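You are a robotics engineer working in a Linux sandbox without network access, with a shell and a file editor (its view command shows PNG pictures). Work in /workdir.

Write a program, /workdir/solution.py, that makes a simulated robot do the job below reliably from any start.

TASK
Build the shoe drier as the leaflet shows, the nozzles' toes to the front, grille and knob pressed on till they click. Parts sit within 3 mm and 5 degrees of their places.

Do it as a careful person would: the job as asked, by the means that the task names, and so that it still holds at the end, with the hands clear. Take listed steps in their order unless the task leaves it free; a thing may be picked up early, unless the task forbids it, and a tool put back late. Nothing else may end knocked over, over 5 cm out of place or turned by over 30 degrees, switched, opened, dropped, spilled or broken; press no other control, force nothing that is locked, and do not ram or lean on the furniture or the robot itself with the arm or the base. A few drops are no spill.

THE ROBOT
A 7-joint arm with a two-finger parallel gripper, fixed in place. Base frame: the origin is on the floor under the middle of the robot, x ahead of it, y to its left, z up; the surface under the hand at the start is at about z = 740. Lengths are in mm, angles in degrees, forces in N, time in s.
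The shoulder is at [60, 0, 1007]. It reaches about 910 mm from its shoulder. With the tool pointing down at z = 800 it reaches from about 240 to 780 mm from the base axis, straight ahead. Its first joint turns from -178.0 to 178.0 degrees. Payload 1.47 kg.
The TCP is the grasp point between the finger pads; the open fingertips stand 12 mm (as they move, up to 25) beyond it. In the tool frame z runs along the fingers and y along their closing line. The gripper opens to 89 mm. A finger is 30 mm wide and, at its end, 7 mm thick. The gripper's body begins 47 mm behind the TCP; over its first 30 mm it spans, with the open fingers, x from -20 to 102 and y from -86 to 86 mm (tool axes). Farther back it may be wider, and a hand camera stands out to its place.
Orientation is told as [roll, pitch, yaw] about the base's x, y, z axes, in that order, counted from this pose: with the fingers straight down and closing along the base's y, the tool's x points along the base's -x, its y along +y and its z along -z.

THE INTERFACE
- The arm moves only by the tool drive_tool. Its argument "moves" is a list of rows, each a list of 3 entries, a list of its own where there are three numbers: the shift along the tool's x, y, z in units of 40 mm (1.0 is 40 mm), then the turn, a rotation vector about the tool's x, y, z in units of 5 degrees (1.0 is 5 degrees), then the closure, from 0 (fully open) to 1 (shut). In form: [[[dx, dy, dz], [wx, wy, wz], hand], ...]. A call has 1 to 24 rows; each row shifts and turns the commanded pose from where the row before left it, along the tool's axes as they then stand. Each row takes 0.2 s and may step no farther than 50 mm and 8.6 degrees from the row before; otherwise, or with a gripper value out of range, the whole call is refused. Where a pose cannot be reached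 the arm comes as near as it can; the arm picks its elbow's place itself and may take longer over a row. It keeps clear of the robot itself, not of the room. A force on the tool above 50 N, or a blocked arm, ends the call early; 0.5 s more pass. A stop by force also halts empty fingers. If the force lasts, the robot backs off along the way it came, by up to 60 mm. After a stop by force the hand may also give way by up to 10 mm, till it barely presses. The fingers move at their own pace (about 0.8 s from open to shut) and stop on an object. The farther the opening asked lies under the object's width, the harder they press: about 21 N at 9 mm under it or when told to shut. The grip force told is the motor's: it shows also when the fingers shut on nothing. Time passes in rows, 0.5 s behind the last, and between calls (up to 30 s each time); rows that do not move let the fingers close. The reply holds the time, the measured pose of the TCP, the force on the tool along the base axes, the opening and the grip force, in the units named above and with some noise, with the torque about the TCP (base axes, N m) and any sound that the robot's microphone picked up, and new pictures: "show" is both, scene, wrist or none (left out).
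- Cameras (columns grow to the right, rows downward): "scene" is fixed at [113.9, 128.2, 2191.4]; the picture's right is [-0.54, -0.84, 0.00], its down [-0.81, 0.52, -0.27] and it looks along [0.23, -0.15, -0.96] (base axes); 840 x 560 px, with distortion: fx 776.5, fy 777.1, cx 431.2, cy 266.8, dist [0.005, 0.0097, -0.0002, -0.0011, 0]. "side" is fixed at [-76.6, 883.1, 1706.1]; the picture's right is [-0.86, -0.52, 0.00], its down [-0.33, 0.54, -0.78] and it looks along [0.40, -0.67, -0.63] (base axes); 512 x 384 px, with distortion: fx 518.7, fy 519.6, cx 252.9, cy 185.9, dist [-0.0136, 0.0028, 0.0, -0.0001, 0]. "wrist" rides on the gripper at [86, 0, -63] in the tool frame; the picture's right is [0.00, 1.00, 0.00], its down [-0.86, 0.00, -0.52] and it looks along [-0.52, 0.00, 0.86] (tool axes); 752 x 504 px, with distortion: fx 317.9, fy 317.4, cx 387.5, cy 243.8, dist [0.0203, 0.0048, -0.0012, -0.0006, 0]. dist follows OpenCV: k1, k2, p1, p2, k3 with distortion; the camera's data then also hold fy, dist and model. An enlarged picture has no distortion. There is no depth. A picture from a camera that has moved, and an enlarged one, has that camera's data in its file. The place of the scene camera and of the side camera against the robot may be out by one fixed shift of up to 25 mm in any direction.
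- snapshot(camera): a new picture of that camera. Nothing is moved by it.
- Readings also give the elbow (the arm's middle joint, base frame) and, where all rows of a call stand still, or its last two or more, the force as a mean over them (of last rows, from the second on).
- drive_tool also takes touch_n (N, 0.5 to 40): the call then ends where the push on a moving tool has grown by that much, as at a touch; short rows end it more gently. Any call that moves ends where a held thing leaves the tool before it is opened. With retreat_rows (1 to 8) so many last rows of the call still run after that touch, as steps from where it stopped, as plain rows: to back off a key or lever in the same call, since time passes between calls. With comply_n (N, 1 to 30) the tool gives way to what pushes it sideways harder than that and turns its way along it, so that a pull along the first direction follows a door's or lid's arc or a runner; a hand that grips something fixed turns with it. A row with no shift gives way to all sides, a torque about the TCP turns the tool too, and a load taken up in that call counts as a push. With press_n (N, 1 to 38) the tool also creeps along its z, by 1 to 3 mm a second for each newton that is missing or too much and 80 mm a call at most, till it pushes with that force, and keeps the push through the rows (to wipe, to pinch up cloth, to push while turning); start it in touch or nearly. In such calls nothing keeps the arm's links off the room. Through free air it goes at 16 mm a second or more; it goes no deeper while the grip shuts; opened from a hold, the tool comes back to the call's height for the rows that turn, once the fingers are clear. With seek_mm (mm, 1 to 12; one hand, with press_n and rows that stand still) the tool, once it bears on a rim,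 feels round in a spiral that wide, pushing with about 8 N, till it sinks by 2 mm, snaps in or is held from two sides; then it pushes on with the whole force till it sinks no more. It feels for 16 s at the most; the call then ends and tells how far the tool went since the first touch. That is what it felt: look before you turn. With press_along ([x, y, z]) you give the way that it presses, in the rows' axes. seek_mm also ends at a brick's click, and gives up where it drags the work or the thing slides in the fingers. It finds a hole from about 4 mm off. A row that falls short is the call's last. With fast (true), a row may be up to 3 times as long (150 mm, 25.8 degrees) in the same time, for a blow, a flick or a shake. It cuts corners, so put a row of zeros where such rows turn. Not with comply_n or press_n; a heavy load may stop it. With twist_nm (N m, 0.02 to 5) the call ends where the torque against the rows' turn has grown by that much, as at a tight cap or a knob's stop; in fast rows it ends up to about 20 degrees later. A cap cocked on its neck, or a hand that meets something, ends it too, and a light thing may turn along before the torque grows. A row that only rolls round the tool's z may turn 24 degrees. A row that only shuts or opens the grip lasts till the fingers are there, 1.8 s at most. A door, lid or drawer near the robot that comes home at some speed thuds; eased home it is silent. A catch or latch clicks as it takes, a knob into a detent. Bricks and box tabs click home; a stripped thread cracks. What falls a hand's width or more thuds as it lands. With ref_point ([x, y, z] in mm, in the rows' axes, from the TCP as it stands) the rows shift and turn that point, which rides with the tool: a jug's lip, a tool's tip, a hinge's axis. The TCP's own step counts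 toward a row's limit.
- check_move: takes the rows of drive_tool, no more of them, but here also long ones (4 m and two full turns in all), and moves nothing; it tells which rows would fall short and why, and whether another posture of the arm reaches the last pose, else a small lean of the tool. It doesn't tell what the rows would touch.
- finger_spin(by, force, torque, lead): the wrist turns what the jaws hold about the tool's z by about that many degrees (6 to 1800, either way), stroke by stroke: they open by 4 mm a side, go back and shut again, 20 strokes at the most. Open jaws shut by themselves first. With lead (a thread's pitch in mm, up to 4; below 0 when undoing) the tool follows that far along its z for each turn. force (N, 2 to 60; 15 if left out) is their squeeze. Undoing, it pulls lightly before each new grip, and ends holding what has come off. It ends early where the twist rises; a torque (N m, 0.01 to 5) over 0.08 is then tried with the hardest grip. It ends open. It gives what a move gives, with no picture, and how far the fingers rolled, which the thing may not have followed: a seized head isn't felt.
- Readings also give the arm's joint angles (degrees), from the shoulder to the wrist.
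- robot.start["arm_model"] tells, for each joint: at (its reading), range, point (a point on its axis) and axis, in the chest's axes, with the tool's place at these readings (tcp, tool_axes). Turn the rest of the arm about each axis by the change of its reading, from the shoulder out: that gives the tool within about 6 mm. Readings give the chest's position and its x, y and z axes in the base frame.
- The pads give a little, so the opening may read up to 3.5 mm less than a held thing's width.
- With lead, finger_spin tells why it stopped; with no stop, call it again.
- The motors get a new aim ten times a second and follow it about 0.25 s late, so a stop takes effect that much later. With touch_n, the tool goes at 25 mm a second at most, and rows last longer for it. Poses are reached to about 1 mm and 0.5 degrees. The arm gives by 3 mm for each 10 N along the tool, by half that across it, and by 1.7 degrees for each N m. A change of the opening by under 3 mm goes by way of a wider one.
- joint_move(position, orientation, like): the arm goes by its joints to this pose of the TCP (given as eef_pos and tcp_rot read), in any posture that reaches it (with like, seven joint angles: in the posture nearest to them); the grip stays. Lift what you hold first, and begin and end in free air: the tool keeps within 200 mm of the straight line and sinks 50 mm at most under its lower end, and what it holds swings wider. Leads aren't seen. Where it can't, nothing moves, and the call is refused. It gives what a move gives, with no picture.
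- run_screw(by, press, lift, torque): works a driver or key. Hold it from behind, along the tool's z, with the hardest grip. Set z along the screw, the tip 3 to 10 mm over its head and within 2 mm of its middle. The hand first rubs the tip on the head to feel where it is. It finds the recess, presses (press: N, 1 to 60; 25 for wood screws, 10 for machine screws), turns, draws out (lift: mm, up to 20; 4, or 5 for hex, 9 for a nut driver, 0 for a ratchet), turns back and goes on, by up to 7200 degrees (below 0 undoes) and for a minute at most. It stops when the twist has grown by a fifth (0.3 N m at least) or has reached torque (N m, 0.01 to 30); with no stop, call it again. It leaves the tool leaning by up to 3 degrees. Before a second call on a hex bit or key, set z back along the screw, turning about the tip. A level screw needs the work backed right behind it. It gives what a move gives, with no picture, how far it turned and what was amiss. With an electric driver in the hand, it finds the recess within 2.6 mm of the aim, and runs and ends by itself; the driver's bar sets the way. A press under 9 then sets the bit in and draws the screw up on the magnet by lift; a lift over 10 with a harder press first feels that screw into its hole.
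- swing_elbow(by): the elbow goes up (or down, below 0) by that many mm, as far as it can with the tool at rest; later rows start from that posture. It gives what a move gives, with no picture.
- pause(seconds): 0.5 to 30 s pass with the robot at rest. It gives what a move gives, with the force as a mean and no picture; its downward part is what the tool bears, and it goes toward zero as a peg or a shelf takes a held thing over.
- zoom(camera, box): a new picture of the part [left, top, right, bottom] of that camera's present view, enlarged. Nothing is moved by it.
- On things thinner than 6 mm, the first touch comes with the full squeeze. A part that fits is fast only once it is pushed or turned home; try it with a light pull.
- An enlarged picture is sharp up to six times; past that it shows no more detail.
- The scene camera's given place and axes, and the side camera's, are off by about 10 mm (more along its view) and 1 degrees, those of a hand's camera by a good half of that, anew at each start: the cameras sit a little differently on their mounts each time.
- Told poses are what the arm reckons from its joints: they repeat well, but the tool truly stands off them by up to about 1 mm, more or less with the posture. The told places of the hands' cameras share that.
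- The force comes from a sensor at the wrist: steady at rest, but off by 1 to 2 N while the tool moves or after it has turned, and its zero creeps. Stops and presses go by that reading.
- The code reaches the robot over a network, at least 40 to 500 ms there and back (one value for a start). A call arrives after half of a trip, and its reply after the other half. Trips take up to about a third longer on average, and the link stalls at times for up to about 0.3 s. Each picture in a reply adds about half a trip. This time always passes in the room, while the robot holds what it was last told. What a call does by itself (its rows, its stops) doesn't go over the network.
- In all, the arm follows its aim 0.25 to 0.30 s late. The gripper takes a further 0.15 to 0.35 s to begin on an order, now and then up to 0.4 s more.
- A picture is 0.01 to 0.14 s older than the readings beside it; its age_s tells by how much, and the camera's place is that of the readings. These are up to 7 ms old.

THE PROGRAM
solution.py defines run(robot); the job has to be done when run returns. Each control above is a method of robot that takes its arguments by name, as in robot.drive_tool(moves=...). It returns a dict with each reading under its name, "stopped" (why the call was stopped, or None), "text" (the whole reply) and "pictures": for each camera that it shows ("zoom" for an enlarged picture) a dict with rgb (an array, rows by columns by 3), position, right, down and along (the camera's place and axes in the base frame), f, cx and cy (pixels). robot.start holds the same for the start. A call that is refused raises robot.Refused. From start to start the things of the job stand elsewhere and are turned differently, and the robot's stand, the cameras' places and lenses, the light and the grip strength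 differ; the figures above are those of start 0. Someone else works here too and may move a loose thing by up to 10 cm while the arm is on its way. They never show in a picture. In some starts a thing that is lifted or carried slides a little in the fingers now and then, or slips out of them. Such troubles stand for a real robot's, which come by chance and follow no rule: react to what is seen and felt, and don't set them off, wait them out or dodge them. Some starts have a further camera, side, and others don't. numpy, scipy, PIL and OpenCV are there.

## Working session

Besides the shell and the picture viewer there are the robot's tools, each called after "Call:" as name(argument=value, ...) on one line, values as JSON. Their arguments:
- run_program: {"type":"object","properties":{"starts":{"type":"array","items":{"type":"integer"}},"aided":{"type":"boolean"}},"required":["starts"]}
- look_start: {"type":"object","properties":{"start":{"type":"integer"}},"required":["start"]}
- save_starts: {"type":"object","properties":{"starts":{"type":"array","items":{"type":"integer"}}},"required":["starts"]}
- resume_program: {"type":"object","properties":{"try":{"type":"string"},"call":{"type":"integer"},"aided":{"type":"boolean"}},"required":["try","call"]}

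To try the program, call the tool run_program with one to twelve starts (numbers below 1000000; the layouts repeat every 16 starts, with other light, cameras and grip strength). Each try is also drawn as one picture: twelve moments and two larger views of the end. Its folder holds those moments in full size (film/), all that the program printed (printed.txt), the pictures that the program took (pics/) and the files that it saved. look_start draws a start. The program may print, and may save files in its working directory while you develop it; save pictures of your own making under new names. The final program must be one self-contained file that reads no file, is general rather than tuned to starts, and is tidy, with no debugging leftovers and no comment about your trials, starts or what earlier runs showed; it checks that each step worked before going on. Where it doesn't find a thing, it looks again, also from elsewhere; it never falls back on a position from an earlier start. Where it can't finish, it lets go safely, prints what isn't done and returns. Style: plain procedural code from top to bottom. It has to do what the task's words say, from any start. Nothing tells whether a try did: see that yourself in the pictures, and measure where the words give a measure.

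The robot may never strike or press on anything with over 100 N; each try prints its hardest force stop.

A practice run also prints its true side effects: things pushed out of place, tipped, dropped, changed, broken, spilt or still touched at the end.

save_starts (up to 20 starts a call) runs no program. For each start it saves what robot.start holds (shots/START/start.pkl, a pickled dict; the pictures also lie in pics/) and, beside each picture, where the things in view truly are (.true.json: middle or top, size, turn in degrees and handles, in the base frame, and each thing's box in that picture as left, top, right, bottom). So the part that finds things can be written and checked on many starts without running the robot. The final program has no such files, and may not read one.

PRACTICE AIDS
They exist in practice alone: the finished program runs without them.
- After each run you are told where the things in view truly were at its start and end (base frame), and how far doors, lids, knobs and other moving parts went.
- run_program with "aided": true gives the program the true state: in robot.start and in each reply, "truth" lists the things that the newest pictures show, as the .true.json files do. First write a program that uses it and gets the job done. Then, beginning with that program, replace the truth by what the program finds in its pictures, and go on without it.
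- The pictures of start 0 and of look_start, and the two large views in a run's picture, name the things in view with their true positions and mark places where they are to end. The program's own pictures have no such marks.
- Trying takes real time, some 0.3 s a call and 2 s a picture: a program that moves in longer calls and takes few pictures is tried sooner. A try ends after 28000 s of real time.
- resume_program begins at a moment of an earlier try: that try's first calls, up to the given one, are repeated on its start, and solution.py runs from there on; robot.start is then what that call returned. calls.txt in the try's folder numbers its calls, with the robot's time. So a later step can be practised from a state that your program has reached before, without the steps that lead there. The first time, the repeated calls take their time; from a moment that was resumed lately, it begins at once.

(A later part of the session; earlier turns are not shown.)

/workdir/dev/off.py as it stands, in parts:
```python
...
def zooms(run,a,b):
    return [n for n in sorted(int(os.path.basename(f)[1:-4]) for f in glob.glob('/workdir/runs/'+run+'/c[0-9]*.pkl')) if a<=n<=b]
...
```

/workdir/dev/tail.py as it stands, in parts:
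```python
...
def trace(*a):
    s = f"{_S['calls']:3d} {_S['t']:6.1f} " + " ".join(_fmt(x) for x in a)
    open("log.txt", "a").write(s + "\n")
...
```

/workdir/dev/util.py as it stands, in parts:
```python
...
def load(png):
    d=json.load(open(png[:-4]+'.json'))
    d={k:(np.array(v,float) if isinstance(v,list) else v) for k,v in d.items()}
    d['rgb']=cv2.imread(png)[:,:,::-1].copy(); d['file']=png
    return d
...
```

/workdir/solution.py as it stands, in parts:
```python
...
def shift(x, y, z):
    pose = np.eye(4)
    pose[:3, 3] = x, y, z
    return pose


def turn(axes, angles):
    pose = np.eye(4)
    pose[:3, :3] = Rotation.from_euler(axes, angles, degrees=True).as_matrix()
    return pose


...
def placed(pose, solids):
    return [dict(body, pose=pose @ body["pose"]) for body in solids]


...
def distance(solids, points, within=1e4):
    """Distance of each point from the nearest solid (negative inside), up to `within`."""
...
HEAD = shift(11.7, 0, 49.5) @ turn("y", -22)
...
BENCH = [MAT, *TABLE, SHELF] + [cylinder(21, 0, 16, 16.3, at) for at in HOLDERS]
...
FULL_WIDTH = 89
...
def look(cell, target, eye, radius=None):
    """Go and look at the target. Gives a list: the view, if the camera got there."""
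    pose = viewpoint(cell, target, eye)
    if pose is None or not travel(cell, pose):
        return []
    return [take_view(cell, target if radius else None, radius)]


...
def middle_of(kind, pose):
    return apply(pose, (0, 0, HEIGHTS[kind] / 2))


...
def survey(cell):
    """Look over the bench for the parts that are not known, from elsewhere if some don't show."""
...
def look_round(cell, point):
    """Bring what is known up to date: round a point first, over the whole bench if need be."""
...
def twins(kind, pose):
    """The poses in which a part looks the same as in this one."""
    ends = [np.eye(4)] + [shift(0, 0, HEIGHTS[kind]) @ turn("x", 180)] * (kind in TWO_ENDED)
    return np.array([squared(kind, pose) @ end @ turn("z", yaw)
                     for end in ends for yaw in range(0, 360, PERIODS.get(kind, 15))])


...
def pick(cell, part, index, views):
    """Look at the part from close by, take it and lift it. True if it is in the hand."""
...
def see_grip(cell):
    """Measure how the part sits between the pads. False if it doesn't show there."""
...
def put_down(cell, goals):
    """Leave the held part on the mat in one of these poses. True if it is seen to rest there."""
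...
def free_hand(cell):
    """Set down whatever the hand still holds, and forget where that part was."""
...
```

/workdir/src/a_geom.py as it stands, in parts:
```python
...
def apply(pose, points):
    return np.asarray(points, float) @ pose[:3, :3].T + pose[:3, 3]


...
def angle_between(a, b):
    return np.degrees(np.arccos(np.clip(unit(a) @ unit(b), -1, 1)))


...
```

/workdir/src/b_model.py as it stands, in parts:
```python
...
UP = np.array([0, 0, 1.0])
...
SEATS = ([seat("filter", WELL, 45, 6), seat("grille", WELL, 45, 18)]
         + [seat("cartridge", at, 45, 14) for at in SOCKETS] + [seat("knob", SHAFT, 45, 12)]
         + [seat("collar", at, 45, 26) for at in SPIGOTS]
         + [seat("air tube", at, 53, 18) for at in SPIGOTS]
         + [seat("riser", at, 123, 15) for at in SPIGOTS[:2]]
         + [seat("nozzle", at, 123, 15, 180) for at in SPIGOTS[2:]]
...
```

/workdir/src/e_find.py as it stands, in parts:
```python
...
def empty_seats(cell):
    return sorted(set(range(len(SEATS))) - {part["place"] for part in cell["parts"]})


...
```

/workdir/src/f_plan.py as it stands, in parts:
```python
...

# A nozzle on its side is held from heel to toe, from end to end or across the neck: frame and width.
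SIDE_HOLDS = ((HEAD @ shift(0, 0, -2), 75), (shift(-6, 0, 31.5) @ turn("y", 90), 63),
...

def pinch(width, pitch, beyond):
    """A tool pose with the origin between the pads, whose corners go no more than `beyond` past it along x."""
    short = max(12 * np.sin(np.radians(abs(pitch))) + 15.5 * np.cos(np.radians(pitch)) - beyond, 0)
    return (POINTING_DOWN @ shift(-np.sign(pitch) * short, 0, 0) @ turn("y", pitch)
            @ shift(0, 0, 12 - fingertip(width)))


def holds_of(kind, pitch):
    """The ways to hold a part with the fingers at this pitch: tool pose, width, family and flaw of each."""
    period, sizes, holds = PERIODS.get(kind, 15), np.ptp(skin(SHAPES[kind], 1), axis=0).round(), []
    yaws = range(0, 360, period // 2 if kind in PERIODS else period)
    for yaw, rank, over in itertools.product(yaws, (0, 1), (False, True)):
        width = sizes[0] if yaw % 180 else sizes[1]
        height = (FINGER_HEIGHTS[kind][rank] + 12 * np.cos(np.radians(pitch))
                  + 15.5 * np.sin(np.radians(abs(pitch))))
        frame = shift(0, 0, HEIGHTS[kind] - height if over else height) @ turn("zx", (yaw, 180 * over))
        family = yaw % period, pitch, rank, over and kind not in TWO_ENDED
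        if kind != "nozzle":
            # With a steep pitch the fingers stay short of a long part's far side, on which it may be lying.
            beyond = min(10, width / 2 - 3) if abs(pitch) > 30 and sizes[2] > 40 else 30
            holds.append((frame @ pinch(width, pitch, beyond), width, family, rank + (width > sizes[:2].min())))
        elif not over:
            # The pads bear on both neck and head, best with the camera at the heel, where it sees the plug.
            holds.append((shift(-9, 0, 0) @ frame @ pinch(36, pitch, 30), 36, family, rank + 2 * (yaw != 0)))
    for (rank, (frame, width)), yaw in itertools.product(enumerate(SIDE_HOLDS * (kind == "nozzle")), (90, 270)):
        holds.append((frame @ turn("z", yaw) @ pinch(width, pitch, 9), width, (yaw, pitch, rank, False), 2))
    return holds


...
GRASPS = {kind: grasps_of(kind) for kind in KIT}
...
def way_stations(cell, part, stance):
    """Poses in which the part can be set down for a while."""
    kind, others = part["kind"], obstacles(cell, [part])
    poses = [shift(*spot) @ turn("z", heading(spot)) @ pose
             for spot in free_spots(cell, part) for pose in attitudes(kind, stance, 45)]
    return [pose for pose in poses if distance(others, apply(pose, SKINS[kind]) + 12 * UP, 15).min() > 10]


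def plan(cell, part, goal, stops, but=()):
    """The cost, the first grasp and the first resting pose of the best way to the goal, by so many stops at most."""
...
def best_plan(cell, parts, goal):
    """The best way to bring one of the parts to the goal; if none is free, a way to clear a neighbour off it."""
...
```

```bash
cd /workdir && cat src/g_act.py; cat dev/t6.py dev/t21.py dev/off.py
```

```text
# ---------------------------------------------------------------- keeping track of the parts

def forget(cell, part):
    cell["parts"] = [other for other in cell["parts"] if other is not part]


def all_known(cell):
    return not any(missing(cell, kind) for kind in KIT)


def review(cell, views):
    """Forget the loose parts that the views should show and don't. True if all are still there."""
    count = len(cell["parts"])
    for part in cell["parts"]:
        kind, pose, others = part["kind"], part["pose"], obstacles(cell, [part])
        near = best_views(views, middle_of(kind, pose), others, 3)
        if part["place"] is None and edge_match(kind, pose, near, others)[1] > 45:
            if likeness(kind, pose, near, others) < 0.45 and fitted(kind, pose, near, others, 1.5)[0] < 0.42:
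                trace("GONE", kind, pose[:3, 3], likeness(kind, pose, near, others), shot(near[0], [(kind, pose)], others))
                forget(cell, part)
    return len(cell["parts"]) == count


def survey(cell):
    """Look over the bench for the parts that are not known, from elsewhere if some don't show."""
    set_width(cell, FULL_WIDTH)
    views = []
    for aside, height in ((0, 380), (-100, 310), (100, 310)):
        views += bench_views(cell, aside, height)
        if not cell["parts"]:
            find_leaflet(cell, views)
        review(cell, views)
        find_parts(cell, views)
        trace("SURVEY", len(views), {kind: missing(cell, kind) for kind in KIT if missing(cell, kind)})
        if all_known(cell):
            return


def look_round(cell, point):
    """Bring what is known up to date: round a point first, over the whole bench if need be."""
    set_width(cell, FULL_WIDTH)
    views = views_round(cell, point, 90, 330)
    review(cell, views)
    find_in_seat(cell, views)
    if not all_known(cell):
        find_parts(cell, views)
    trace("ROUND", len(views), {kind: missing(cell, kind) for kind in KIT if missing(cell, kind)})
    if not all_known(cell):
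        survey(cell)


def unspun(kind, pose, like):
    """The pose of a round part, turned about its axis to be nearest to another."""
    return pose if kind in PERIODS else moved_to(swing(like[:3, 2], pose[:3, 2]) @ like, pose[:3, 3])


def twins(kind, pose):
    """The poses in which a part looks the same as in this one."""
    ends = [np.eye(4)] + [shift(0, 0, HEIGHTS[kind]) @ turn("x", 180)] * (kind in TWO_ENDED)
    return np.array([squared(kind, pose) @ end @ turn("z", yaw)
                     for end in ends for yaw in range(0, 360, PERIODS.get(kind, 15))])


def offset(part, goal):
    """How far a part is from a goal, in mm and in degrees."""
    kind, pose = part["kind"], part["pose"]
    return (norm(middle_of(kind, pose) - middle_of(kind, goal)),
            min(norm(spin_of(inv(twin) @ unspun(kind, pose, twin))) for twin in twins(kind, goal)))


def see_part(cell, part, earlier=()):
    """Measure a part from where the hand is, helped by earlier views. If it isn't there, it is forgotten."""
    kind, pose, others = part["kind"], part["pose"], obstacles(cell, [part])
    view = take_view(cell, middle_of(kind, pose), 75)
    seen = fitted(kind, pose, [view, *earlier], others, 2)[1]
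    seen = refine(kind, seen, [view], (1, 1, 0, 0, 0, 1), others=others)
    score = likeness(kind, seen, [view], others)
    trace("see", kind, score, seen[:3, 3] - pose[:3, 3], angle_between(seen[:3, 2], pose[:3, 2]), shot(view, [(kind, seen)]))
    part["pose"] = unspun(kind, seen, pose)
    if score < 0.5:
        forget(cell, part)
    return score >= 0.5


# ---------------------------------------------------------------- taking a part

def holding(cell):
    return -6 < cell["reply"]["width"] - cell["span"] < 4


def let_go(cell):
    set_width(cell, max(cell["span"], cell["reply"]["width"]) + MARGIN)
    cell["held"] = None
    drive(cell, [backed(cell["tool"], LIFT)], step=15)


def pick(cell, part, index, views):
    """Look at the part from close by, take it and lift it. True if it is in the hand."""
    kind = part["kind"]
    grasp, cell["span"] = GRASPS[kind]["poses"][index], GRASPS[kind]["widths"][index]
    part["pose"], cell["width"] = squared(kind, part["pose"]), min(cell["span"] + MARGIN, FULL_WIDTH)
    planned = part["pose"] @ grasp
    cell["failed"].append(planned)
    if not (travel(cell, backed(planned, LIFT)) and see_part(cell, part, views)):
        return False
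    goal = part["pose"] @ grasp
    if close(goal, planned, 5, 8):
        free = postures(cell, [goal, backed(goal, LIFT)], WRIST_REACH + 6)[1].all()
    else:
        free = np.isfinite(efforts(cell, skyline(cell, [part]), goal[None], np.array([cell["span"]]))[0])
    if not free:
        trace("NO: the part is not as planned")
        return False
    drive(cell, [backed(goal, LIFT - 15)], step=15)
    if not drive(cell, [goal], step=5, touch_n=6) and norm((goal - cell["tool"])[:3, 3]) > 2:
        drive(cell, [backed(goal, LIFT)], step=15)
        return False
    set_width(cell, cell["span"] - 12)
    stand(cell, 2)
    miss = inv(cell["tool"]) @ goal
    trace("closed", cell["reply"]["width"], cell["span"], miss[:3, 3], spin_of(miss), cell["reply"]["force"], cell["reply"]["gripper_force"])
    cell["held"] = part
    cell["grip"] = shift(miss[0, 3], 0, miss[2, 3]) @ turn("y", spin_of(miss)[1]) @ inv(grasp)
    if holding(cell) and drive(cell, [backed(cell["tool"], LIFT)], step=12) and holding(cell):
        cell["failed"].pop()
        return True
    let_go(cell)
    return False


def see_grip(cell):
    """Measure how the part sits between the pads. False if it doesn't show there."""
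    kind, others, fits = cell["held"]["kind"], obstacles(cell), []
    view = take_view(cell, middle_of(kind, cell["tool"] @ cell["grip"]), 18 + norm(np.ptp(SKINS[kind], axis=0)) / 2)
    tool = cell["tool"]
    for slide, swivel in ((0.2, 0), (1.5, 0), (5, 0), (10, 0), (6, -20), (6, 20), (6, -45), (6, 45)):
        spread = slide, 0.6, slide, 0.5, 2 * slide, 0.5
        fit = search(kind, tool @ turn("y", swivel) @ cell["grip"], [view], spread, tool, others)
        fit = refine(kind, fit, [view], spread, tool, others, (4, 3, 2))
        fits.append((likeness(kind, fit, [view], others) - 0.025 * np.sqrt(slide) - 0.002 * abs(swivel), fit))
        if len(fits) > 2 and ranked(fits)[0][0] > 0.8:
            break
    score, fit = ranked(fits)[0]
    trace("grip", kind, [f[0] for f in fits], (inv(tool) @ fit)[:3, 3] - cell["grip"][:3, 3], spin_of(inv(tool) @ fit @ inv(cell["grip"])), shot(view, [(kind, fit)]))
    if score > 0.45:
        cell["grip"] = unspun(kind, inv(tool) @ fit, cell["grip"])
    return score > 0.45


# ---------------------------------------------------------------- leaving a part

# The opening with which the fingertips press on a part; they are shut for the others.
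PRESS_WIDTHS = {"collar": 41, "air tube": 22, "riser": 22}


def see_seat(cell, place):
    """Where the seat is, as seen from the same place as the part that is to go there; or None."""
    view, held = take_view(cell), placed(cell["tool"] @ cell["grip"], SHAPES[cell["held"]["kind"]])
    seat, goal = SEATS[place], cell["base"] @ SEATS[place]["pose"]
    if seat["kind"] in ("riser", "nozzle"):
        mouth = goal[:3, 3] + seat["depth"] * UP
        under = min((part for part in cell["parts"] if part["place"] is not None),
                    key=lambda part: norm(apply(part["pose"], HEIGHTS[part["kind"]] * UP) - mouth))
        kind, pose, others = under["kind"], under["pose"], obstacles(cell, [under]) + held
        spread = 1.5, 1.5, 0.3, 0.1, 0.1, 0
    else:
        kind, pose, spread = "base", cell["base"], (1.5, 1.5, 0.7, 0.15, 0.15, 0.4)
        others = held + [body for part in cell["parts"] if part is not cell["held"]
                         for body in placed(part["pose"], SHAPES[part["kind"]])]
    seen = refine(kind, search(kind, pose, [view], spread, others=others), [view], spread, others=others)
    share, count = edge_match(kind, seen, [view], others)
    trace("seat", kind, share, count, (seen @ inv(pose) @ goal - goal)[:3, 3], spin_of(seen @ inv(pose)), shot(view, [(kind, seen)], others))
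    # The less of it is in sight, the less this one look counts against what was known before.
    trust = np.clip((share * count - 45) / 45, 0, 1)
    return between(goal, seen @ inv(pose) @ goal, trust) if share > 0.4 or count < 70 else None


def best_tool(cell, goals):
    """The easiest tool pose that has the held part in one of the goal poses, or None."""
    maps, tools = skyline(cell, []), np.reshape(goals, (-1, 4, 4)) @ inv(cell["grip"])
    for allowance in (1, 3):
        cost = efforts(cell, maps, shift(0, 0, allowance) @ tools, np.full(len(tools), cell["span"]))
        if np.isfinite(cost).any():
            return tools[(cost - close(cell["tool"], tools, 90, 20)).argmin()]
    return None


def carry(cell, goals, height):
    """Bring the held part over one of the goal poses, and give that pose; or None."""
    for _ in range(3):
        tool = best_tool(cell, goals)
        if tool is None:
            trace("NO TOOL")
            return None
        goal, over = tool @ cell["grip"], shift(0, 0, height) @ tool
        arrived = drive(cell, [over], step=15) if close(cell["tool"], over, 40, 25) else travel(cell, over)
        if not (arrived and holding(cell) and see_grip(cell)):
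            return None
        if close(tool, goal @ inv(cell["grip"]), 4, 5):
            return goal
    return None


def lower(cell, goal, depth):
    """Lower the held part to the goal till it bears. Gives how far above the goal it stopped."""
    tool = goal @ inv(cell["grip"])
    if drive(cell, [shift(0, 0, depth + 12) @ tool, shift(0, 0, depth + 3) @ tool], step=5, touch_n=8):
        drive(cell, [shift(0, 0, -3.5) @ tool], step=1.6, touch_n=6)
    trace("lowered", (cell["tool"] - tool)[:3, 3], cell["reply"]["force"], bool(cell["reply"]["stopped"]))
    return height_over(cell, goal)


def height_over(cell, goal):
    return (cell["tool"] @ cell["grip"] - goal)[2, 3]


def put_down(cell, goals):
    """Leave the held part on the mat in one of these poses. True if it is seen to rest there."""
    part, goal = cell["held"], carry(cell, goals, 35)
    if goal is None or lower(cell, goal, 3) > 6 or not holding(cell):
        return False
    part["pose"] = goal
    let_go(cell)
    return see_part(cell, part)


def press_home(cell, part, force):
    """Press on the top of a part, from the pose over it in which the hand is."""
    kind, start = part["kind"], cell["tool"]
    set_width(cell, PRESS_WIDTHS.get(kind, 0))
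    tips = apply(start, skin(finger_solids(cell["width"]), 5))
    top = apply(part["pose"], (-17, 0, 58)) if kind == "nozzle" else middle_of(kind, part["pose"]) + HEIGHTS[kind] / 2 * UP
    tool = shift(*(top - tips[tips[:, 2] < tips[:, 2].min() + 3].mean(0))) @ start
    if drive(cell, [shift(0, 0, 6) @ tool], step=5, touch_n=6):
        drive(cell, [shift(0, 0, -12) @ tool], step=1.2, touch_n=force)
    trace("pressed", (cell["tool"] - tool)[:3, 3], cell["reply"]["force"], bool(cell["reply"]["stopped"]))
    drive(cell, [shift(0, 0, 10) @ tool, start], step=8)
    set_width(cell, cell["span"] + MARGIN)


def insert(cell, place):
    """Guide the held part into its seat. Gives the seat's pose if the part went all the way in."""
    kind, depth = SEATS[place]["kind"], SEATS[place]["depth"]
    expected = cell["base"] @ SEATS[place]["pose"]
    for attempt in range(3):
        goal = carry(cell, twins(kind, expected), depth + 35)
        seen = None if goal is None else see_seat(cell, place)
        if seen is None:
            return None
        goal, cell["clicked"] = seen @ inv(expected) @ goal, False
        if lower(cell, goal, depth) > 4 and attempt and holding(cell):
            stand(cell, 8, press_n=8, seek_mm=3, press_along=(-cell["tool"][2, :3]).tolist())
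            trace("sought", height_over(cell, goal))
        if not holding(cell):
            return None
        if height_over(cell, goal) < (6 if kind in CLICKING else 3) or cell["clicked"]:
            return seen
        drive(cell, [shift(0, 0, depth + 35 - height_over(cell, goal)) @ cell["tool"]], step=8)
    return None


def fit_on(cell, place):
    """Put the held part on the drier. True if it is seen to sit there, and has clicked if it should."""
    part, goal = cell["held"], insert(cell, place)
    if goal is None:
        return False
    part["pose"] = goal
    let_go(cell)
    for force in (8, 14, 22, None):
        if not see_part(cell, part):
            return False
        gap, angle = offset(part, goal)
        trace("LEFT", place, gap, angle)
        if gap < 3 and angle < 4 and (cell["clicked"] or part["kind"] not in CLICKING):
            part.update(place=place, pose=goal)
            return True
        if gap > 10 or angle > 20 or not force:
            return False
        press_home(cell, part, force)
        part["pose"] = goal


def free_hand(cell):
    """Set down whatever the hand still holds, and forget where that part was."""
    part = cell["held"]
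    if part and holding(cell):
        drive(cell, [shift(0, 0, 15) @ cell["tool"]], step=10)
        for stance in ("standing", "lying"):
            if cell["held"] and holding(cell):
                put_down(cell, [twins(part["kind"], pose) for pose in way_stations(cell, part, stance)])
    if cell["held"] and holding(cell):
        # How it sits in the fingers is not known, so the mat is found by touch.
        for spot in free_spots(cell, part):
            tool = moved_to(turn("z", heading(spot) + 180) @ POINTING_DOWN, spot + 20 * UP)
            if travel(cell, shift(0, 0, 110) @ tool):
                drive(cell, [tool], step=4, touch_n=4)
                break
    if cell["held"]:
        let_go(cell)
        forget(cell, part)


# ---------------------------------------------------------------- the job

def advance(cell, place, looked_round):
    """Make one move toward filling a seat. True if the move came off."""
    kind, goal = SEATS[place]["kind"], cell["base"] @ SEATS[place]["pose"]
    loose = [part for part in cell["parts"] if part["kind"] == kind and part["place"] is None]
    way = best_plan(cell, loose, goal)
    if way is None:
        trace("NO PLAN", place)
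        for part in loose:
            forget(cell, part)
        look_round(cell, (loose[0]["pose"] if loose else goal)[:3, 3])
        return False
    part = way["part"]
    trace("PLAN", place, part["kind"], part["pose"][:3, 3], way["cost"], angle_between(GRASPS[part["kind"]]["poses"][way["grasp"]][:3, 2], -UP), way["station"] is not None)
    middle, cell["width"] = middle_of(part["kind"], part["pose"]), FULL_WIDTH
    views = look(cell, middle, middle + 320 * UP)
    done = (looked_round or review(cell, views)) and pick(cell, part, way["grasp"], views) and see_grip(cell)
    if done:
        done = fit_on(cell, place) if way["station"] is None else put_down(cell, twins(part["kind"], way["station"]))
    if not done:
        trace("FAILED")
        free_hand(cell)
        look_round(cell, np.append(cell["tool"][:2, 3], cell["bench"][2, 3]))
    return done


def inspect(cell):
    """Look at the drier from three sides for parts that have left it, and for nozzles that sit awry."""
    set_width(cell, FULL_WIDTH)
    views = views_round(cell, apply(cell["base"], (0, 0, 110)), 170, 300, 190)
    for part in cell["parts"]:
        kind, others = part["kind"], obstacles(cell, [part])
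        if part["place"] is None:
            continue
        goal = cell["base"] @ SEATS[part["place"]]["pose"]
        if edge_match(kind, goal, views, others)[1] > 45:
            score, part["pose"] = fitted(kind, goal, views, others, 1.5)
            gap, angle = offset(part, goal)
            trace("INSPECT", part["place"], kind, spin_of(inv(goal) @ part["pose"]), score, gap, angle)
            if score < 0.3:
                forget(cell, part)
            elif kind == "nozzle" and (gap > 3 or angle > 4.5):
                part["place"] = None
    trace("views", [shot(view, [(part["kind"], part["pose"]) for part in cell["parts"]], obstacles(cell)) for view in views])


def build(cell):
    """Fill the seats in the leaflet's order, for as long as that gets on."""
    moves, failures = np.zeros((2, len(SEATS)))
    survey(cell)
    done = True
    while empty_seats(cell):
        place = empty_seats(cell)[0]
        if moves[place] > 14 or failures[place] > 7:
            return
        moves[place] += 1
        done = advance(cell, place, looked_round=not done)
        failures[place] += not done
        if not empty_seats(cell) or not done and failures[place] == 3:
            inspect(cell)


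def run(robot):
    cell = new_cell(robot)
    if not any(find_base(cell) and calibrate(cell) for _ in range(2)):
        print("Not done: the drier's base was not found, so nothing is built.")
        return
    try:
        build(cell)
    except robot.Refused as refusal:
        print("The robot refused a move:", refusal)
        free_hand(cell)
    drive(cell, [raised(cell, cell["tool"], cell["bench"][2, 3] + 330)[0]])
    left = [SEATS[place]["kind"] for place in empty_seats(cell)]
    print("Not done, still to be fitted: " + ", ".join(left) if left else "The shoe drier is built.")
from off import *
import off
off.trace=lambda *a: None
for s in map(int,sys.argv[1:]):
    cell=pickle.load(open(f'cell{s}.pkl','rb')); t0=time.time(); out=[]; cell['failed']=[]
    for i,st in enumerate(SEATS):
      for it in range(6):
        goal=cell['base']@st['pose']; P=[p for p in cell['parts'] if p['kind']==st['kind'] and p['place'] is None]
        best=best_plan(cell,P,goal)
        if best is None: out.append('FAIL'+st['kind']); P[0].update(pose=goal,place=i); break
        k=best['part']['kind']; g=GRASPS[k]['poses'][best['grasp']]
        out.append(f"{k[:3]}:{best['cost']:.1f}"+(f"/p{angle_between(g[:3,2],-UP):.0f}w{GRASPS[k]['widths'][best['grasp']]:.0f}" if g[2,2]>-.999 else ''))
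        if best['station'] is None: best['part'].update(pose=goal,place=i); break
        best['part'].update(pose=best['station']); out[-1]='>'+out[-1]+str(apply(inv(cell['base']),best['station'][:3,3]).round())
    print(s,round(time.time()-t0),' '.join(out))
import off
from off import *
run=sys.argv[1]; S=[state(run,n) for n in zooms(run,int(sys.argv[2]),int(sys.argv[3]))]; cell=S[-1][0]; views=[v for _,v in S]
review(cell,views); n=len(cell['parts'])
if len(sys.argv)>4: cell['parts']=[p for p in cell['parts'] if p['place'] is not None or p['pose'][2,2]>.9]; n=len(cell['parts'])
t=time.time(); find_parts(cell,views); print(len(views),time.time()-t)
new=[(p['kind'],p['pose']) for p in cell['parts'][n:]]; ims=[]
for k,p in new:
    for v in best_views(views,p[:3,3],[],3):
        c=(project(v,middle_of(k,p))*3).astype(int); im=cv2.copyMakeBorder(draw(v,[(k,p)],3),200,200,200,200,0); ims.append(im[c[1]:c[1]+400,c[0]:c[0]+400])
if ims: mont(ims,'o1.png',3,0.9)
goal=cell['base']@SEATS[empty_seats(cell)[0]]['pose']; cell['failed']=[]
for p in cell['parts'][n:]:
  for it in range(4):
    w=best_plan(cell,[p],goal)
    if w is None: print('none'); break
    G=GRASPS[w['part']['kind']]; print('plan',w['part'] is p,round(w['cost'],1),G['widths'][w['grasp']],G['poses'][w['grasp']][:3,2],None if w['station'] is None else w['station'][2])
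    if w['station'] is None: break
    w['part']['pose']=w['station']
from util import *
import time, os
for f in sorted(glob.glob('/workdir/src/[a-x]_*.py')): exec(compile(open(f).read(),f,'exec'))
SURVEYS={int(d.split('start')[1])%16:d for d in sorted(glob.glob('/workdir/runs/00[67]_start*'))}
def survey_data(s):
    d=SURVEYS[s]; cell=pickle.load(open(d+'/cell.pkl','rb'))
    views=[as_view(cell,load(f),89) for f in sorted(glob.glob(d+'/pics/*_zoom.png'))[-10:]]
    return cell,views
NAMES={'drip collar':'collar','air tube':'air tube','riser tube':'riser','nozzle':'nozzle','charcoal cartridge':'cartridge'}
def draw(view, items, scale=1, others=()):
    im=np.clip(view['image'][:,:,::-1],0,255).astype(np.uint8)
    im=cv2.resize(im,None,fx=scale,fy=scale,interpolation=cv2.INTER_CUBIC)
    for kind,pose in items:
        _,px,n=visible_edges(kind,pose,view,list(view['fingers'])+list(others))
        g=edge_gaps(view,px,n)
        for p,gg in zip(px,g): cv2.circle(im,tuple(np.round(((p+.5)*scale-.5)*16).astype(int).tolist()),12,(0,255,0) if gg<1.5 else (0,0,255),-1,cv2.LINE_AA,4)
    return im
def state(run,n):
    run=run if run.startswith('/') else '/workdir/runs/'+run
    C=sorted(glob.glob(run+'/c[0-9]*.pkl')); Z=sorted(glob.glob(run+'/pics/*_zoom.png'),key=lambda f:int(os.path.basename(f).split('_')[0]))
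    i=C.index(f'{run}/c{n:03d}.pkl'); cell=pickle.load(open(C[i],'rb'))
    return cell, as_view(cell,load(Z[i]),cell['reply']['width'])
def logged(run,word):
    return [(int(l.split()[0]),l) for l in open('/workdir/runs/'+run+'/log.txt') if word in l]
def zooms(run,a,b):
    return [n for n in sorted(int(os.path.basename(f)[1:-4]) for f in glob.glob('/workdir/runs/'+run+'/c[0-9]*.pkl')) if a<=n<=b]
def state(run,n):
    Z=sorted(glob.glob('/workdir/runs/'+run+'/pics/*_zoom.png'),key=lambda f:int(os.path.basename(f).split('_')[0]))
    cell=pickle.load(open(f'/workdir/runs/{run}/c{n:03d}.pkl','rb'))
    return cell, as_view(cell,load(Z[zooms(run,0,1e9).index(n)]),cell['reply']['width'])
def trace(*a): print(*[round(x,2) if isinstance(x,float) else x for x in a])
def shot(*a): return ''
```

```bash
cd /workdir && export OMP_NUM_THREADS=1; grep -n "PLAN\|ROUND\|SURVEY" runs/015_start50/log.txt | tail -20 | cut -c1-200; ls runs | tail -30; grep "fit nozzle" runs/015_start50/log.txt | head -12
```

```text
126:314  487.8 PLAN 9 air tube [552.   294.18 749.6 ] 0.00 0.00 False
135:338  524.3 PLAN 10 air tube [428.9  357.56 749.6 ] 0.00 0.00 False
144:362  560.4 PLAN 11 air tube [654.65 293.97 749.6 ] 0.00 0.00 False
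153:386  595.8 PLAN 12 air tube [511.73 -41.97 749.6 ] 0.10 0.00 False
162:410  630.3 PLAN 13 riser [ 721.25 -150.8   749.6 ] 0.00 0.00 False
167:427  650.1 ROUND 3 {}
168:427  650.1 PLAN 13 riser [ 721.44 -150.46  749.6 ] 0.00 0.00 False
173:444  671.4 ROUND 3 {}
174:444  671.4 PLAN 13 riser [ 721.49 -150.33  749.6 ] 0.00 0.00 False
179:461  692.2 ROUND 3 {}
193:474  709.9 PLAN 13 riser [ 721.53 -150.39  749.6 ] 0.00 0.00 False
198:491  731.8 ROUND 3 {}
199:491  731.8 PLAN 13 riser [ 721.57 -150.27  749.6 ] 0.00 0.00 False
204:508  752.9 ROUND 3 {}
205:508  752.9 PLAN 13 riser [ 721.45 -150.33  749.6 ] 0.00 0.00 False
210:525  773.1 ROUND 3 {}
211:525  773.1 PLAN 13 riser [ 721.43 -150.55  749.6 ] 0.00 0.00 False
216:542  794.1 ROUND 3 {}
217:542  794.1 PLAN 13 riser [ 721.41 -150.36  749.6 ] 0.00 0.00 False
222:559  814.5 ROUND 3 {}
007_start9
008_start24
008_start25
009_start3
009_start6
010_start24
011_start24
012_start24
013_start17
013_start20
013_start23
013_start27
013_start31
013_start34
013_start35
013_start48
014_start21
014_start48
015_start19
015_start22
015_start26
015_start27
015_start28
015_start29
015_start30
015_start36
015_start40
015_start41
015_start47
015_start50
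 67   80.2 fit nozzle True 0.96 True False [ 625.79 -236.52  783.73] [-0. -0.  1.]
 67   80.2 fit nozzle True 0.95 True False [ 510.8  -236.63  783.73] [ 0. -0.  1.]
 67   80.2 fit nozzle True 0.86 True False [ 473.25 -124.88  783.73] [0. 0. 1.]
 67   80.2 fit nozzle True 0.44 False True [ 481.93 -243.65  779.71] [0.26 0.17 0.95]
 67   80.2 fit nozzle True 0.19 False True [ 513.94 -124.5   783.73] [-0. -0.  1.]
 67   80.2 fit nozzle False 0.96 False True [ 625.79 -236.52  783.73] [-0. -0.  1.]
 67   80.2 fit nozzle False 0.95 False True [ 510.8  -236.63  783.73] [ 0. -0.  1.]
 67   80.2 fit nozzle False 0.86 False True [ 473.25 -124.88  783.73] [0. 0. 1.]
 67   80.2 fit nozzle False 0.67 True False [ 582.88 -147.78  767.49] [-0.27 -0.96 -0.04]
 67   80.2 fit nozzle False 0.44 False True [ 481.93 -243.65  779.71] [0.26 0.17 0.95]
 67   80.2 fit nozzle False 0.19 False True [ 513.94 -124.5   783.73] [-0. -0.  1.]
```

```bash
cd /workdir/dev && export OMP_NUM_THREADS=1; cat > t22.py <<'E'
import off
from off import *
off.trace=lambda *a: None
run=sys.argv[1]; n=zooms(run,int(sys.argv[2]),1e9)[0]
cell=pickle.load(open(f'/workdir/runs/{run}/c{n:03d}.pkl','rb')); cell['failed']=[]; cell['held']=None
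t0=time.time(); out=[]
for i in empty_seats(cell):
    st=SEATS[i]
    for it in range(6):
        goal=cell['base']@st['pose']; P=[p for p in cell['parts'] if p['kind']==st['kind'] and p['place'] is None]
        best=best_plan(cell,P,goal)
        if best is None: out.append('FAIL'+st['kind']); print([apply(inv(cell['base']),p['pose'][:3,3]) for p in P], [(inv(cell['base'])@p['pose']).round(2) for p in P]); P[0].update(pose=goal,place=i); break
        k=best['part']['kind']; g=GRASPS[k]['poses'][best['grasp']]
        out.append(f"{k[:3]}:{best['cost']:.1f}"+(f"/p{angle_between(g[:3,2],-UP):.0f}w{GRASPS[k]['widths'][best['grasp']]:.0f}" if g[2,2]>-.999 else ''))
        if best['station'] is None: best['part'].update(pose=goal,place=i); break
        best['part'].update(pose=best['station']); out[-1]='>'+out[-1]+str(apply(inv(cell['base']),best['station'][:3,3]).round())+str(best['station'][2,:3].round(1))
print(round(time.time()-t0),' '.join(out))
E
python t22.py 015_start50 410; python t22.py 013_start34 410
```

```text
8 air:0.0 ris:0.0 ris:0.0 noz:0.1 noz:0.1 noz:1.8/p12w36 >noz:26.5/p90w63[-126.  229.   19.][ 0.2 -1.  -0. ] >noz:13.3/p58w75[-160.  230.    0.][0. 0. 1.] noz:0.0
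1 >noz:11.1/p49w75[-160.  230.    0.][0. 0. 1.] noz:0.0
```

Call:
look_start(start=2)

```text
time: 0.0
eef_pos: [442.6, -135.1, 1015.9]
tcp_rot: [0.0, -0.1, 0.0]
force: [0.0, 0.0, 0.0]
torque: [0.0, 0.0, 0.0]
width: 88.8
gripper_force: 0.1
joint angles: [-44.5, -15.1, 22.4, 123.3, 6.1, 70.8, 155.3]
elbow: [53.0, 34.9, 1302.8]
chest position: [0.1, 0.0, 1007.1]
chest axes: [[1.0, 0.0004, 0.0], [-0.0004, 1.0, 0.0], [0.0, 0.0, 1.0]]
pictures: runs/016_start2/pics/000_scene.png, runs/016_start2/pics/000_wrist.png, runs/016_start2/pics/000_side.png
```

View /workdir/runs/016_start2/pics/000_scene.png

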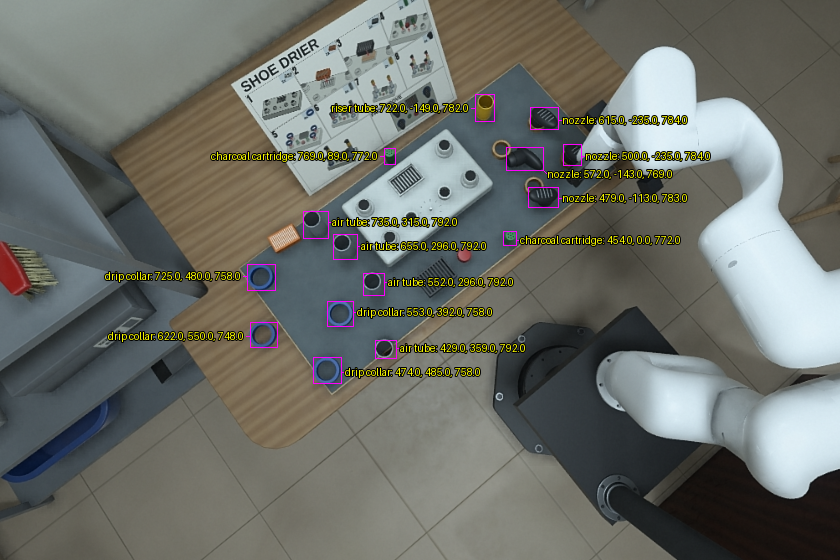

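View /workdir/runs/016_start2/pics/000_wrist.png

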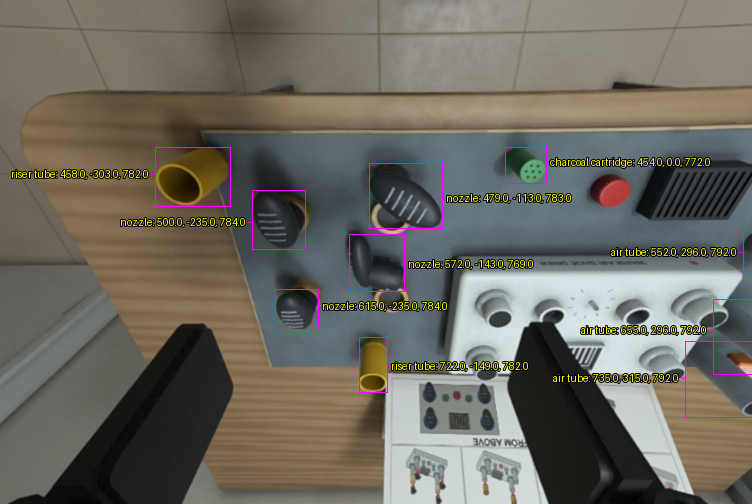

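```bash
cd /workdir && python - <<'E'
import re
p='src/f_plan.py'; s=open(p).read()
old=s[s.index("# A nozzle on its side is held"):s.index("def pinch")]
new='''# A nozzle on its side is held across the neck, from end to end, from heel to toe or by the toe alone.
# For each of these: its frame, its width and its flaw.
SIDE_HOLDS = ((shift(0, 0, 11) @ turn("x", 180), 36, 1), (shift(-6, 0, 31.5) @ turn("y", 90), 63, 2),
              (HEAD @ shift(0, 0, -2), 75, 3), (HEAD @ shift(22, 0, 0) @ turn("y", 90), 25, 4))


'''
s=s.replace(old,new)
s=s.replace('''    for (rank, (frame, width)), yaw in itertools.product(enumerate(SIDE_HOLDS * (kind == "nozzle")), (90, 270)):
        holds.append((frame @ turn("z", yaw) @ pinch(width, pitch, 9), width, (yaw, pitch, rank, False), 2))
''','''    for (frame, width, flaw), yaw in itertools.product(SIDE_HOLDS * (kind == "nozzle"), (90, 270)):
        holds.append((frame @ turn("z", yaw) @ pinch(width, pitch, 9), width, (yaw, pitch, width, False), flaw))
''')
open(p,'w').write(s)
E
cat > dev/exp_holds.py <<'E'


_ALL = GRASPS["nozzle"]
def _only(width):
    keep = (_ALL["widths"] == width) & (np.abs(_ALL["poses"][:, 1, 1]) < 0.5)
    GRASPS["nozzle"] = {k: v[keep] for k, v in _ALL.items()}
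def _move(cell, part, stance):
    ways = [(plan(cell, part, pose, 0), pose) for pose in way_stations(cell, part, stance)]
    way, pose = min(ways, key=lambda w: w[0]["cost"])
    trace("TRY", stance, GRASPS["nozzle"]["widths"][0], way["cost"], GRASPS["nozzle"]["poses"][way["grasp"]][:3, 2])
    if not np.isfinite(way["cost"]): return part
    middle, cell["width"] = middle_of("nozzle", part["pose"]), FULL_WIDTH
    views = look(cell, middle, middle + 320 * UP)
    known = list(cell["parts"])
    done = pick(cell, part, way["grasp"], views) and see_grip(cell) and put_down(cell, twins("nozzle", pose))
    trace("RESULT", done)
    if not done:
        free_hand(cell); look_round(cell, np.append(cell["tool"][:2, 3], cell["bench"][2, 3]))
        new = [p for p in cell["parts"] if p["kind"] == "nozzle" and not any(p is q for q in known)]
        return new[0] if new else part
    return part
def build(cell):
    survey(cell)
    part = min((p for p in cell["parts"] if p["kind"] == "nozzle"), key=lambda p: p["pose"][2, 2])
    for width in (25, 63, 75):
        if distance(placed(cell["bench"], BENCH[-4:]), part["pose"][None, :3, 3]).min() < 40:
            _only(width); part = _move(cell, part, "lying")
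    for width in (75, 36, 25, 63, 75, 36, 25):
        if part["pose"][2, 2] > 0.5:
            _only(36); part = _move(cell, part, "lying")
        _only(width); part = _move(cell, part, "standing" if width != 63 else "lying")
E
cat src/[a-x]_*.py dev/exp_holds.py dev/tail.py > solution.py && python -c "import solution" && cd dev && OMP_NUM_THREADS=1 python t6.py 2
```

```text
2 27 >air:0.8/p12w36[-140. -140.    0.] fil:6.3/p45w61 gri:3.3 car:0.0 car:1.9/p12w21 kno:1.2 col:1.4 col:1.4 col:3.9/p24w54 col:5.8/p35w54 air:0.0 air:0.0 air:0.0 air:0.1 ris:0.0 ris:0.0 noz:0.1 noz:0.1 noz:1.8/p12w36 >noz:23.6/p90w25[ -6. 257.  19.] >noz:12.0/p49w75[-160.  230.    0.] noz:0.0
```

Call:
run_program(starts=[2,18,34,50], aided=true)

```text
start 2: the program ran to its end; ended at 215 s after 137 calls; force stops 0; side effects: none; picture: runs/017_start2/film.png
truly, at the start (base frame, mm): drip collar middle [474.0, 485.0, 758.0], turned -168.0 degrees; air tube middle [735.0, 315.0, 792.0], turned -158.0 degrees; nozzle middle [479.0, -113.0, 783.0], turned 152.0 degrees; drip collar middle [622.0, 550.0, 748.0], turned -143.0 degrees; air tube middle [552.0, 296.0, 792.0], turned 80.0 degrees; nozzle middle [500.0, -235.0, 784.0], turned -90.0 degrees; drip collar middle [725.0, 480.0, 758.0], turned -115.0 degrees; air tube middle [655.0, 296.0, 792.0], turned -91.0 degrees; riser tube middle [722.0, -149.0, 782.0], turned -21.0 degrees; nozzle middle [572.0, -143.0, 769.0], turned 153.0 degrees; drip collar middle [553.0, 392.0, 758.0], turned 160.0 degrees; air tube middle [429.0, 359.0, 792.0], turned 158.0 degrees; riser tube middle [458.0, -303.0, 782.0], turned -57.0 degrees; nozzle middle [615.0, -235.0, 784.0], turned -90.0 degrees; charcoal cartridge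 middle [769.0, 89.0, 772.0], turned -95.0 degrees; charcoal cartridge middle [454.0, 0.0, 772.0], turned -33.0 degrees
truly, at the end (base frame, mm): drip collar middle [474.0, 485.0, 758.0], turned -168.0 degrees; air tube middle [735.0, 315.0, 792.0], turned -158.0 degrees; nozzle middle [479.0, -113.0, 783.0], turned 152.0 degrees; drip collar middle [622.0, 550.0, 748.0], turned -143.0 degrees; air tube middle [552.0, 296.0, 792.0], turned 80.0 degrees; nozzle middle [500.0, -235.0, 784.0], turned -90.0 degrees; drip collar middle [725.0, 480.0, 758.0], turned -115.0 degrees; air tube middle [655.0, 296.0, 792.0], turned -91.0 degrees; riser tube middle [722.0, -149.0, 782.0], turned -21.0 degrees; nozzle middle [562.0, -185.0, 783.0], turned -62.0 degrees; drip collar middle [553.0, 392.0, 758.0], turned 160.0 degrees; air tube middle [429.0, 359.0, 792.0], turned 158.0 degrees; riser tube middle [458.0, -303.0, 782.0], turned -57.0 degrees; nozzle middle [615.0, -235.0, 784.0], turned -90.0 degrees; charcoal cartridge middle [769.0, 89.0, 772.0], turned -95.0 degrees; charcoal cartridge middle [454.0, 0.0, 772.0], turned -33.0 degrees
Not done, still to be fitted: filter, grille, cartridge, cartridge, knob, collar, collar, collar, collar, air tube, air tube, air tube, air tube, riser, riser, nozzle, nozzle, nozzle, nozzle

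start 18: the program ran to its end; ended at 223 s after 138 calls; force stops 0; side effects: none; picture: runs/017_start18/film.png
truly, at the start (base frame, mm): drip collar middle [474.0, 485.0, 758.0], turned -168.0 degrees; air tube middle [735.0, 315.0, 792.0], turned -158.0 degrees; nozzle middle [479.0, -113.0, 783.0], turned 152.0 degrees; drip collar middle [622.0, 550.0, 748.0], turned -143.0 degrees; air tube middle [552.0, 296.0, 792.0], turned 80.0 degrees; nozzle middle [500.0, -235.0, 784.0], turned -90.0 degrees; drip collar middle [725.0, 480.0, 758.0], turned -115.0 degrees; air tube middle [655.0, 296.0, 792.0], turned -91.0 degrees; riser tube middle [722.0, -149.0, 782.0], turned -21.0 degrees; nozzle middle [572.0, -143.0, 769.0], turned 153.0 degrees; drip collar middle [553.0, 392.0, 758.0], turned 160.0 degrees; air tube middle [429.0, 359.0, 792.0], turned 158.0 degrees; riser tube middle [458.0, -303.0, 782.0], turned -57.0 degrees; nozzle middle [615.0, -235.0, 784.0], turned -90.0 degrees; charcoal cartridge middle [769.0, 89.0, 772.0], turned -95.0 degrees; charcoal cartridge middle [454.0, 0.0, 772.0], turned -33.0 degrees
truly, at the end (base frame, mm): drip collar middle [474.0, 485.0, 758.0], turned -168.0 degrees; air tube middle [735.0, 315.0, 792.0], turned -158.0 degrees; nozzle middle [479.0, -113.0, 783.0], turned 152.0 degrees; drip collar middle [622.0, 550.0, 748.0], turned -143.0 degrees; air tube middle [552.0, 296.0, 792.0], turned 80.0 degrees; nozzle middle [500.0, -235.0, 784.0], turned -90.0 degrees; drip collar middle [725.0, 480.0, 758.0], turned -115.0 degrees; air tube middle [655.0, 296.0, 792.0], turned -91.0 degrees; riser tube middle [722.0, -149.0, 782.0], turned -21.0 degrees; nozzle middle [563.0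, -186.0, 783.0], turned -62.0 degrees; drip collar middle [553.0, 392.0, 758.0], turned 160.0 degrees; air tube middle [429.0, 359.0, 792.0], turned 158.0 degrees; riser tube middle [458.0, -303.0, 782.0], turned -57.0 degrees; nozzle middle [615.0, -235.0, 784.0], turned -90.0 degrees; charcoal cartridge middle [769.0, 89.0, 772.0], turned -95.0 degrees; charcoal cartridge middle [454.0, 0.0, 772.0], turned -33.0 degrees
Not done, still to be fitted: filter, grille, cartridge, cartridge, knob, collar, collar, collar, collar, air tube, air tube, air tube, air tube, riser, riser, nozzle, nozzle, nozzle, nozzle

start 34: the program ran to its end; ended at 145 s after 92 calls; force stops 0; side effects: none; picture: runs/017_start34/film.png
truly, at the start (base frame, mm): drip collar middle [474.0, 485.0, 758.0], turned -168.0 degrees; air tube middle [735.0, 315.0, 792.0], turned -158.0 degrees; nozzle middle [479.0, -113.0, 783.0], turned 152.0 degrees; drip collar middle [622.0, 550.0, 748.0], turned -143.0 degrees; air tube middle [552.0, 296.0, 792.0], turned 80.0 degrees; nozzle middle [500.0, -235.0, 784.0], turned -90.0 degrees; drip collar middle [725.0, 480.0, 758.0], turned -115.0 degrees; air tube middle [655.0, 296.0, 792.0], turned -91.0 degrees; riser tube middle [722.0, -149.0, 782.0], turned -21.0 degrees; nozzle middle [572.0, -143.0, 769.0], turned 153.0 degrees; drip collar middle [553.0, 392.0, 758.0], turned 160.0 degrees; air tube middle [429.0, 359.0, 792.0], turned 158.0 degrees; riser tube middle [458.0, -303.0, 782.0], turned -57.0 degrees; nozzle middle [615.0, -235.0, 784.0], turned -90.0 degrees; charcoal cartridge middle [769.0, 89.0, 772.0], turned -95.0 degrees; charcoal cartridge middle [454.0, 0.0, 772.0], turned -33.0 degrees
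truly, at the end (base frame, mm): drip collar middle [474.0, 485.0, 758.0], turned -168.0 degrees; air tube middle [735.0, 315.0, 792.0], turned -158.0 degrees; nozzle middle [479.0, -113.0, 783.0], turned 152.0 degrees; drip collar middle [622.0, 550.0, 748.0], turned -143.0 degrees; air tube middle [552.0, 296.0, 792.0], turned 80.0 degrees; nozzle middle [500.0, -235.0, 784.0], turned -90.0 degrees; drip collar middle [725.0, 480.0, 758.0], turned -115.0 degrees; air tube middle [655.0, 296.0, 792.0], turned -91.0 degrees; riser tube middle [722.0, -149.0, 782.0], turned -21.0 degrees; nozzle middle [484.0, 281.0, 769.0], turned 115.0 degrees; drip collar middle [553.0, 392.0, 758.0], turned 160.0 degrees; air tube middle [429.0, 359.0, 792.0], turned 158.0 degrees; riser tube middle [458.0, -303.0, 782.0], turned -57.0 degrees; nozzle middle [615.0, -235.0, 784.0], turned -90.0 degrees; charcoal cartridge middle [769.0, 89.0, 772.0], turned -95.0 degrees; charcoal cartridge middle [454.0, 0.0, 772.0], turned -33.0 degrees
Not done, still to be fitted: filter, grille, cartridge, cartridge, knob, collar, collar, collar, collar, air tube, air tube, air tube, air tube, riser, riser, nozzle, nozzle, nozzle, nozzle

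start 50: the program ran to its end; ended at 234 s after 138 calls; force stops 0; side effects: none; picture: runs/017_start50/film.png
truly, at the start (base frame, mm): drip collar middle [474.0, 485.0, 758.0], turned -168.0 degrees; air tube middle [735.0, 315.0, 792.0], turned -158.0 degrees; nozzle middle [479.0, -113.0, 783.0], turned 152.0 degrees; drip collar middle [622.0, 550.0, 748.0], turned -143.0 degrees; air tube middle [552.0, 296.0, 792.0], turned 80.0 degrees; nozzle middle [500.0, -235.0, 784.0], turned -90.0 degrees; drip collar middle [725.0, 480.0, 758.0], turned -115.0 degrees; air tube middle [655.0, 296.0, 792.0], turned -91.0 degrees; riser tube middle [722.0, -149.0, 782.0], turned -21.0 degrees; nozzle middle [572.0, -143.0, 769.0], turned 153.0 degrees; drip collar middle [553.0, 392.0, 758.0], turned 160.0 degrees; air tube middle [429.0, 359.0, 792.0], turned 158.0 degrees; riser tube middle [458.0, -303.0, 782.0], turned -57.0 degrees; nozzle middle [615.0, -235.0, 784.0], turned -90.0 degrees; charcoal cartridge middle [769.0, 89.0, 772.0], turned -95.0 degrees; charcoal cartridge middle [454.0, 0.0, 772.0], turned -33.0 degrees
truly, at the end (base frame, mm): drip collar middle [474.0, 485.0, 758.0], turned -168.0 degrees; air tube middle [735.0, 315.0, 792.0], turned -158.0 degrees; nozzle middle [478.0, -160.0, 775.0], turned 15.0 degrees; drip collar middle [622.0, 550.0, 748.0], turned -143.0 degrees; air tube middle [552.0, 296.0, 792.0], turned 80.0 degrees; nozzle middle [500.0, -235.0, 784.0], turned -90.0 degrees; drip collar middle [725.0, 480.0, 758.0], turned -115.0 degrees; air tube middle [655.0, 296.0, 792.0], turned -91.0 degrees; riser tube middle [722.0, -149.0, 782.0], turned -21.0 degrees; nozzle middle [561.0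, -186.0, 783.0], turned -63.0 degrees; drip collar middle [553.0, 392.0, 758.0], turned 160.0 degrees; air tube middle [429.0, 359.0, 792.0], turned 158.0 degrees; riser tube middle [458.0, -303.0, 782.0], turned -57.0 degrees; nozzle middle [615.0, -235.0, 784.0], turned -90.0 degrees; charcoal cartridge middle [769.0, 89.0, 772.0], turned -95.0 degrees; charcoal cartridge middle [454.0, 0.0, 772.0], turned -33.0 degrees
Not done, still to be fitted: filter, grille, cartridge, cartridge, knob, collar, collar, collar, collar, air tube, air tube, air tube, air tube, riser, riser, nozzle, nozzle, nozzle, nozzle
```

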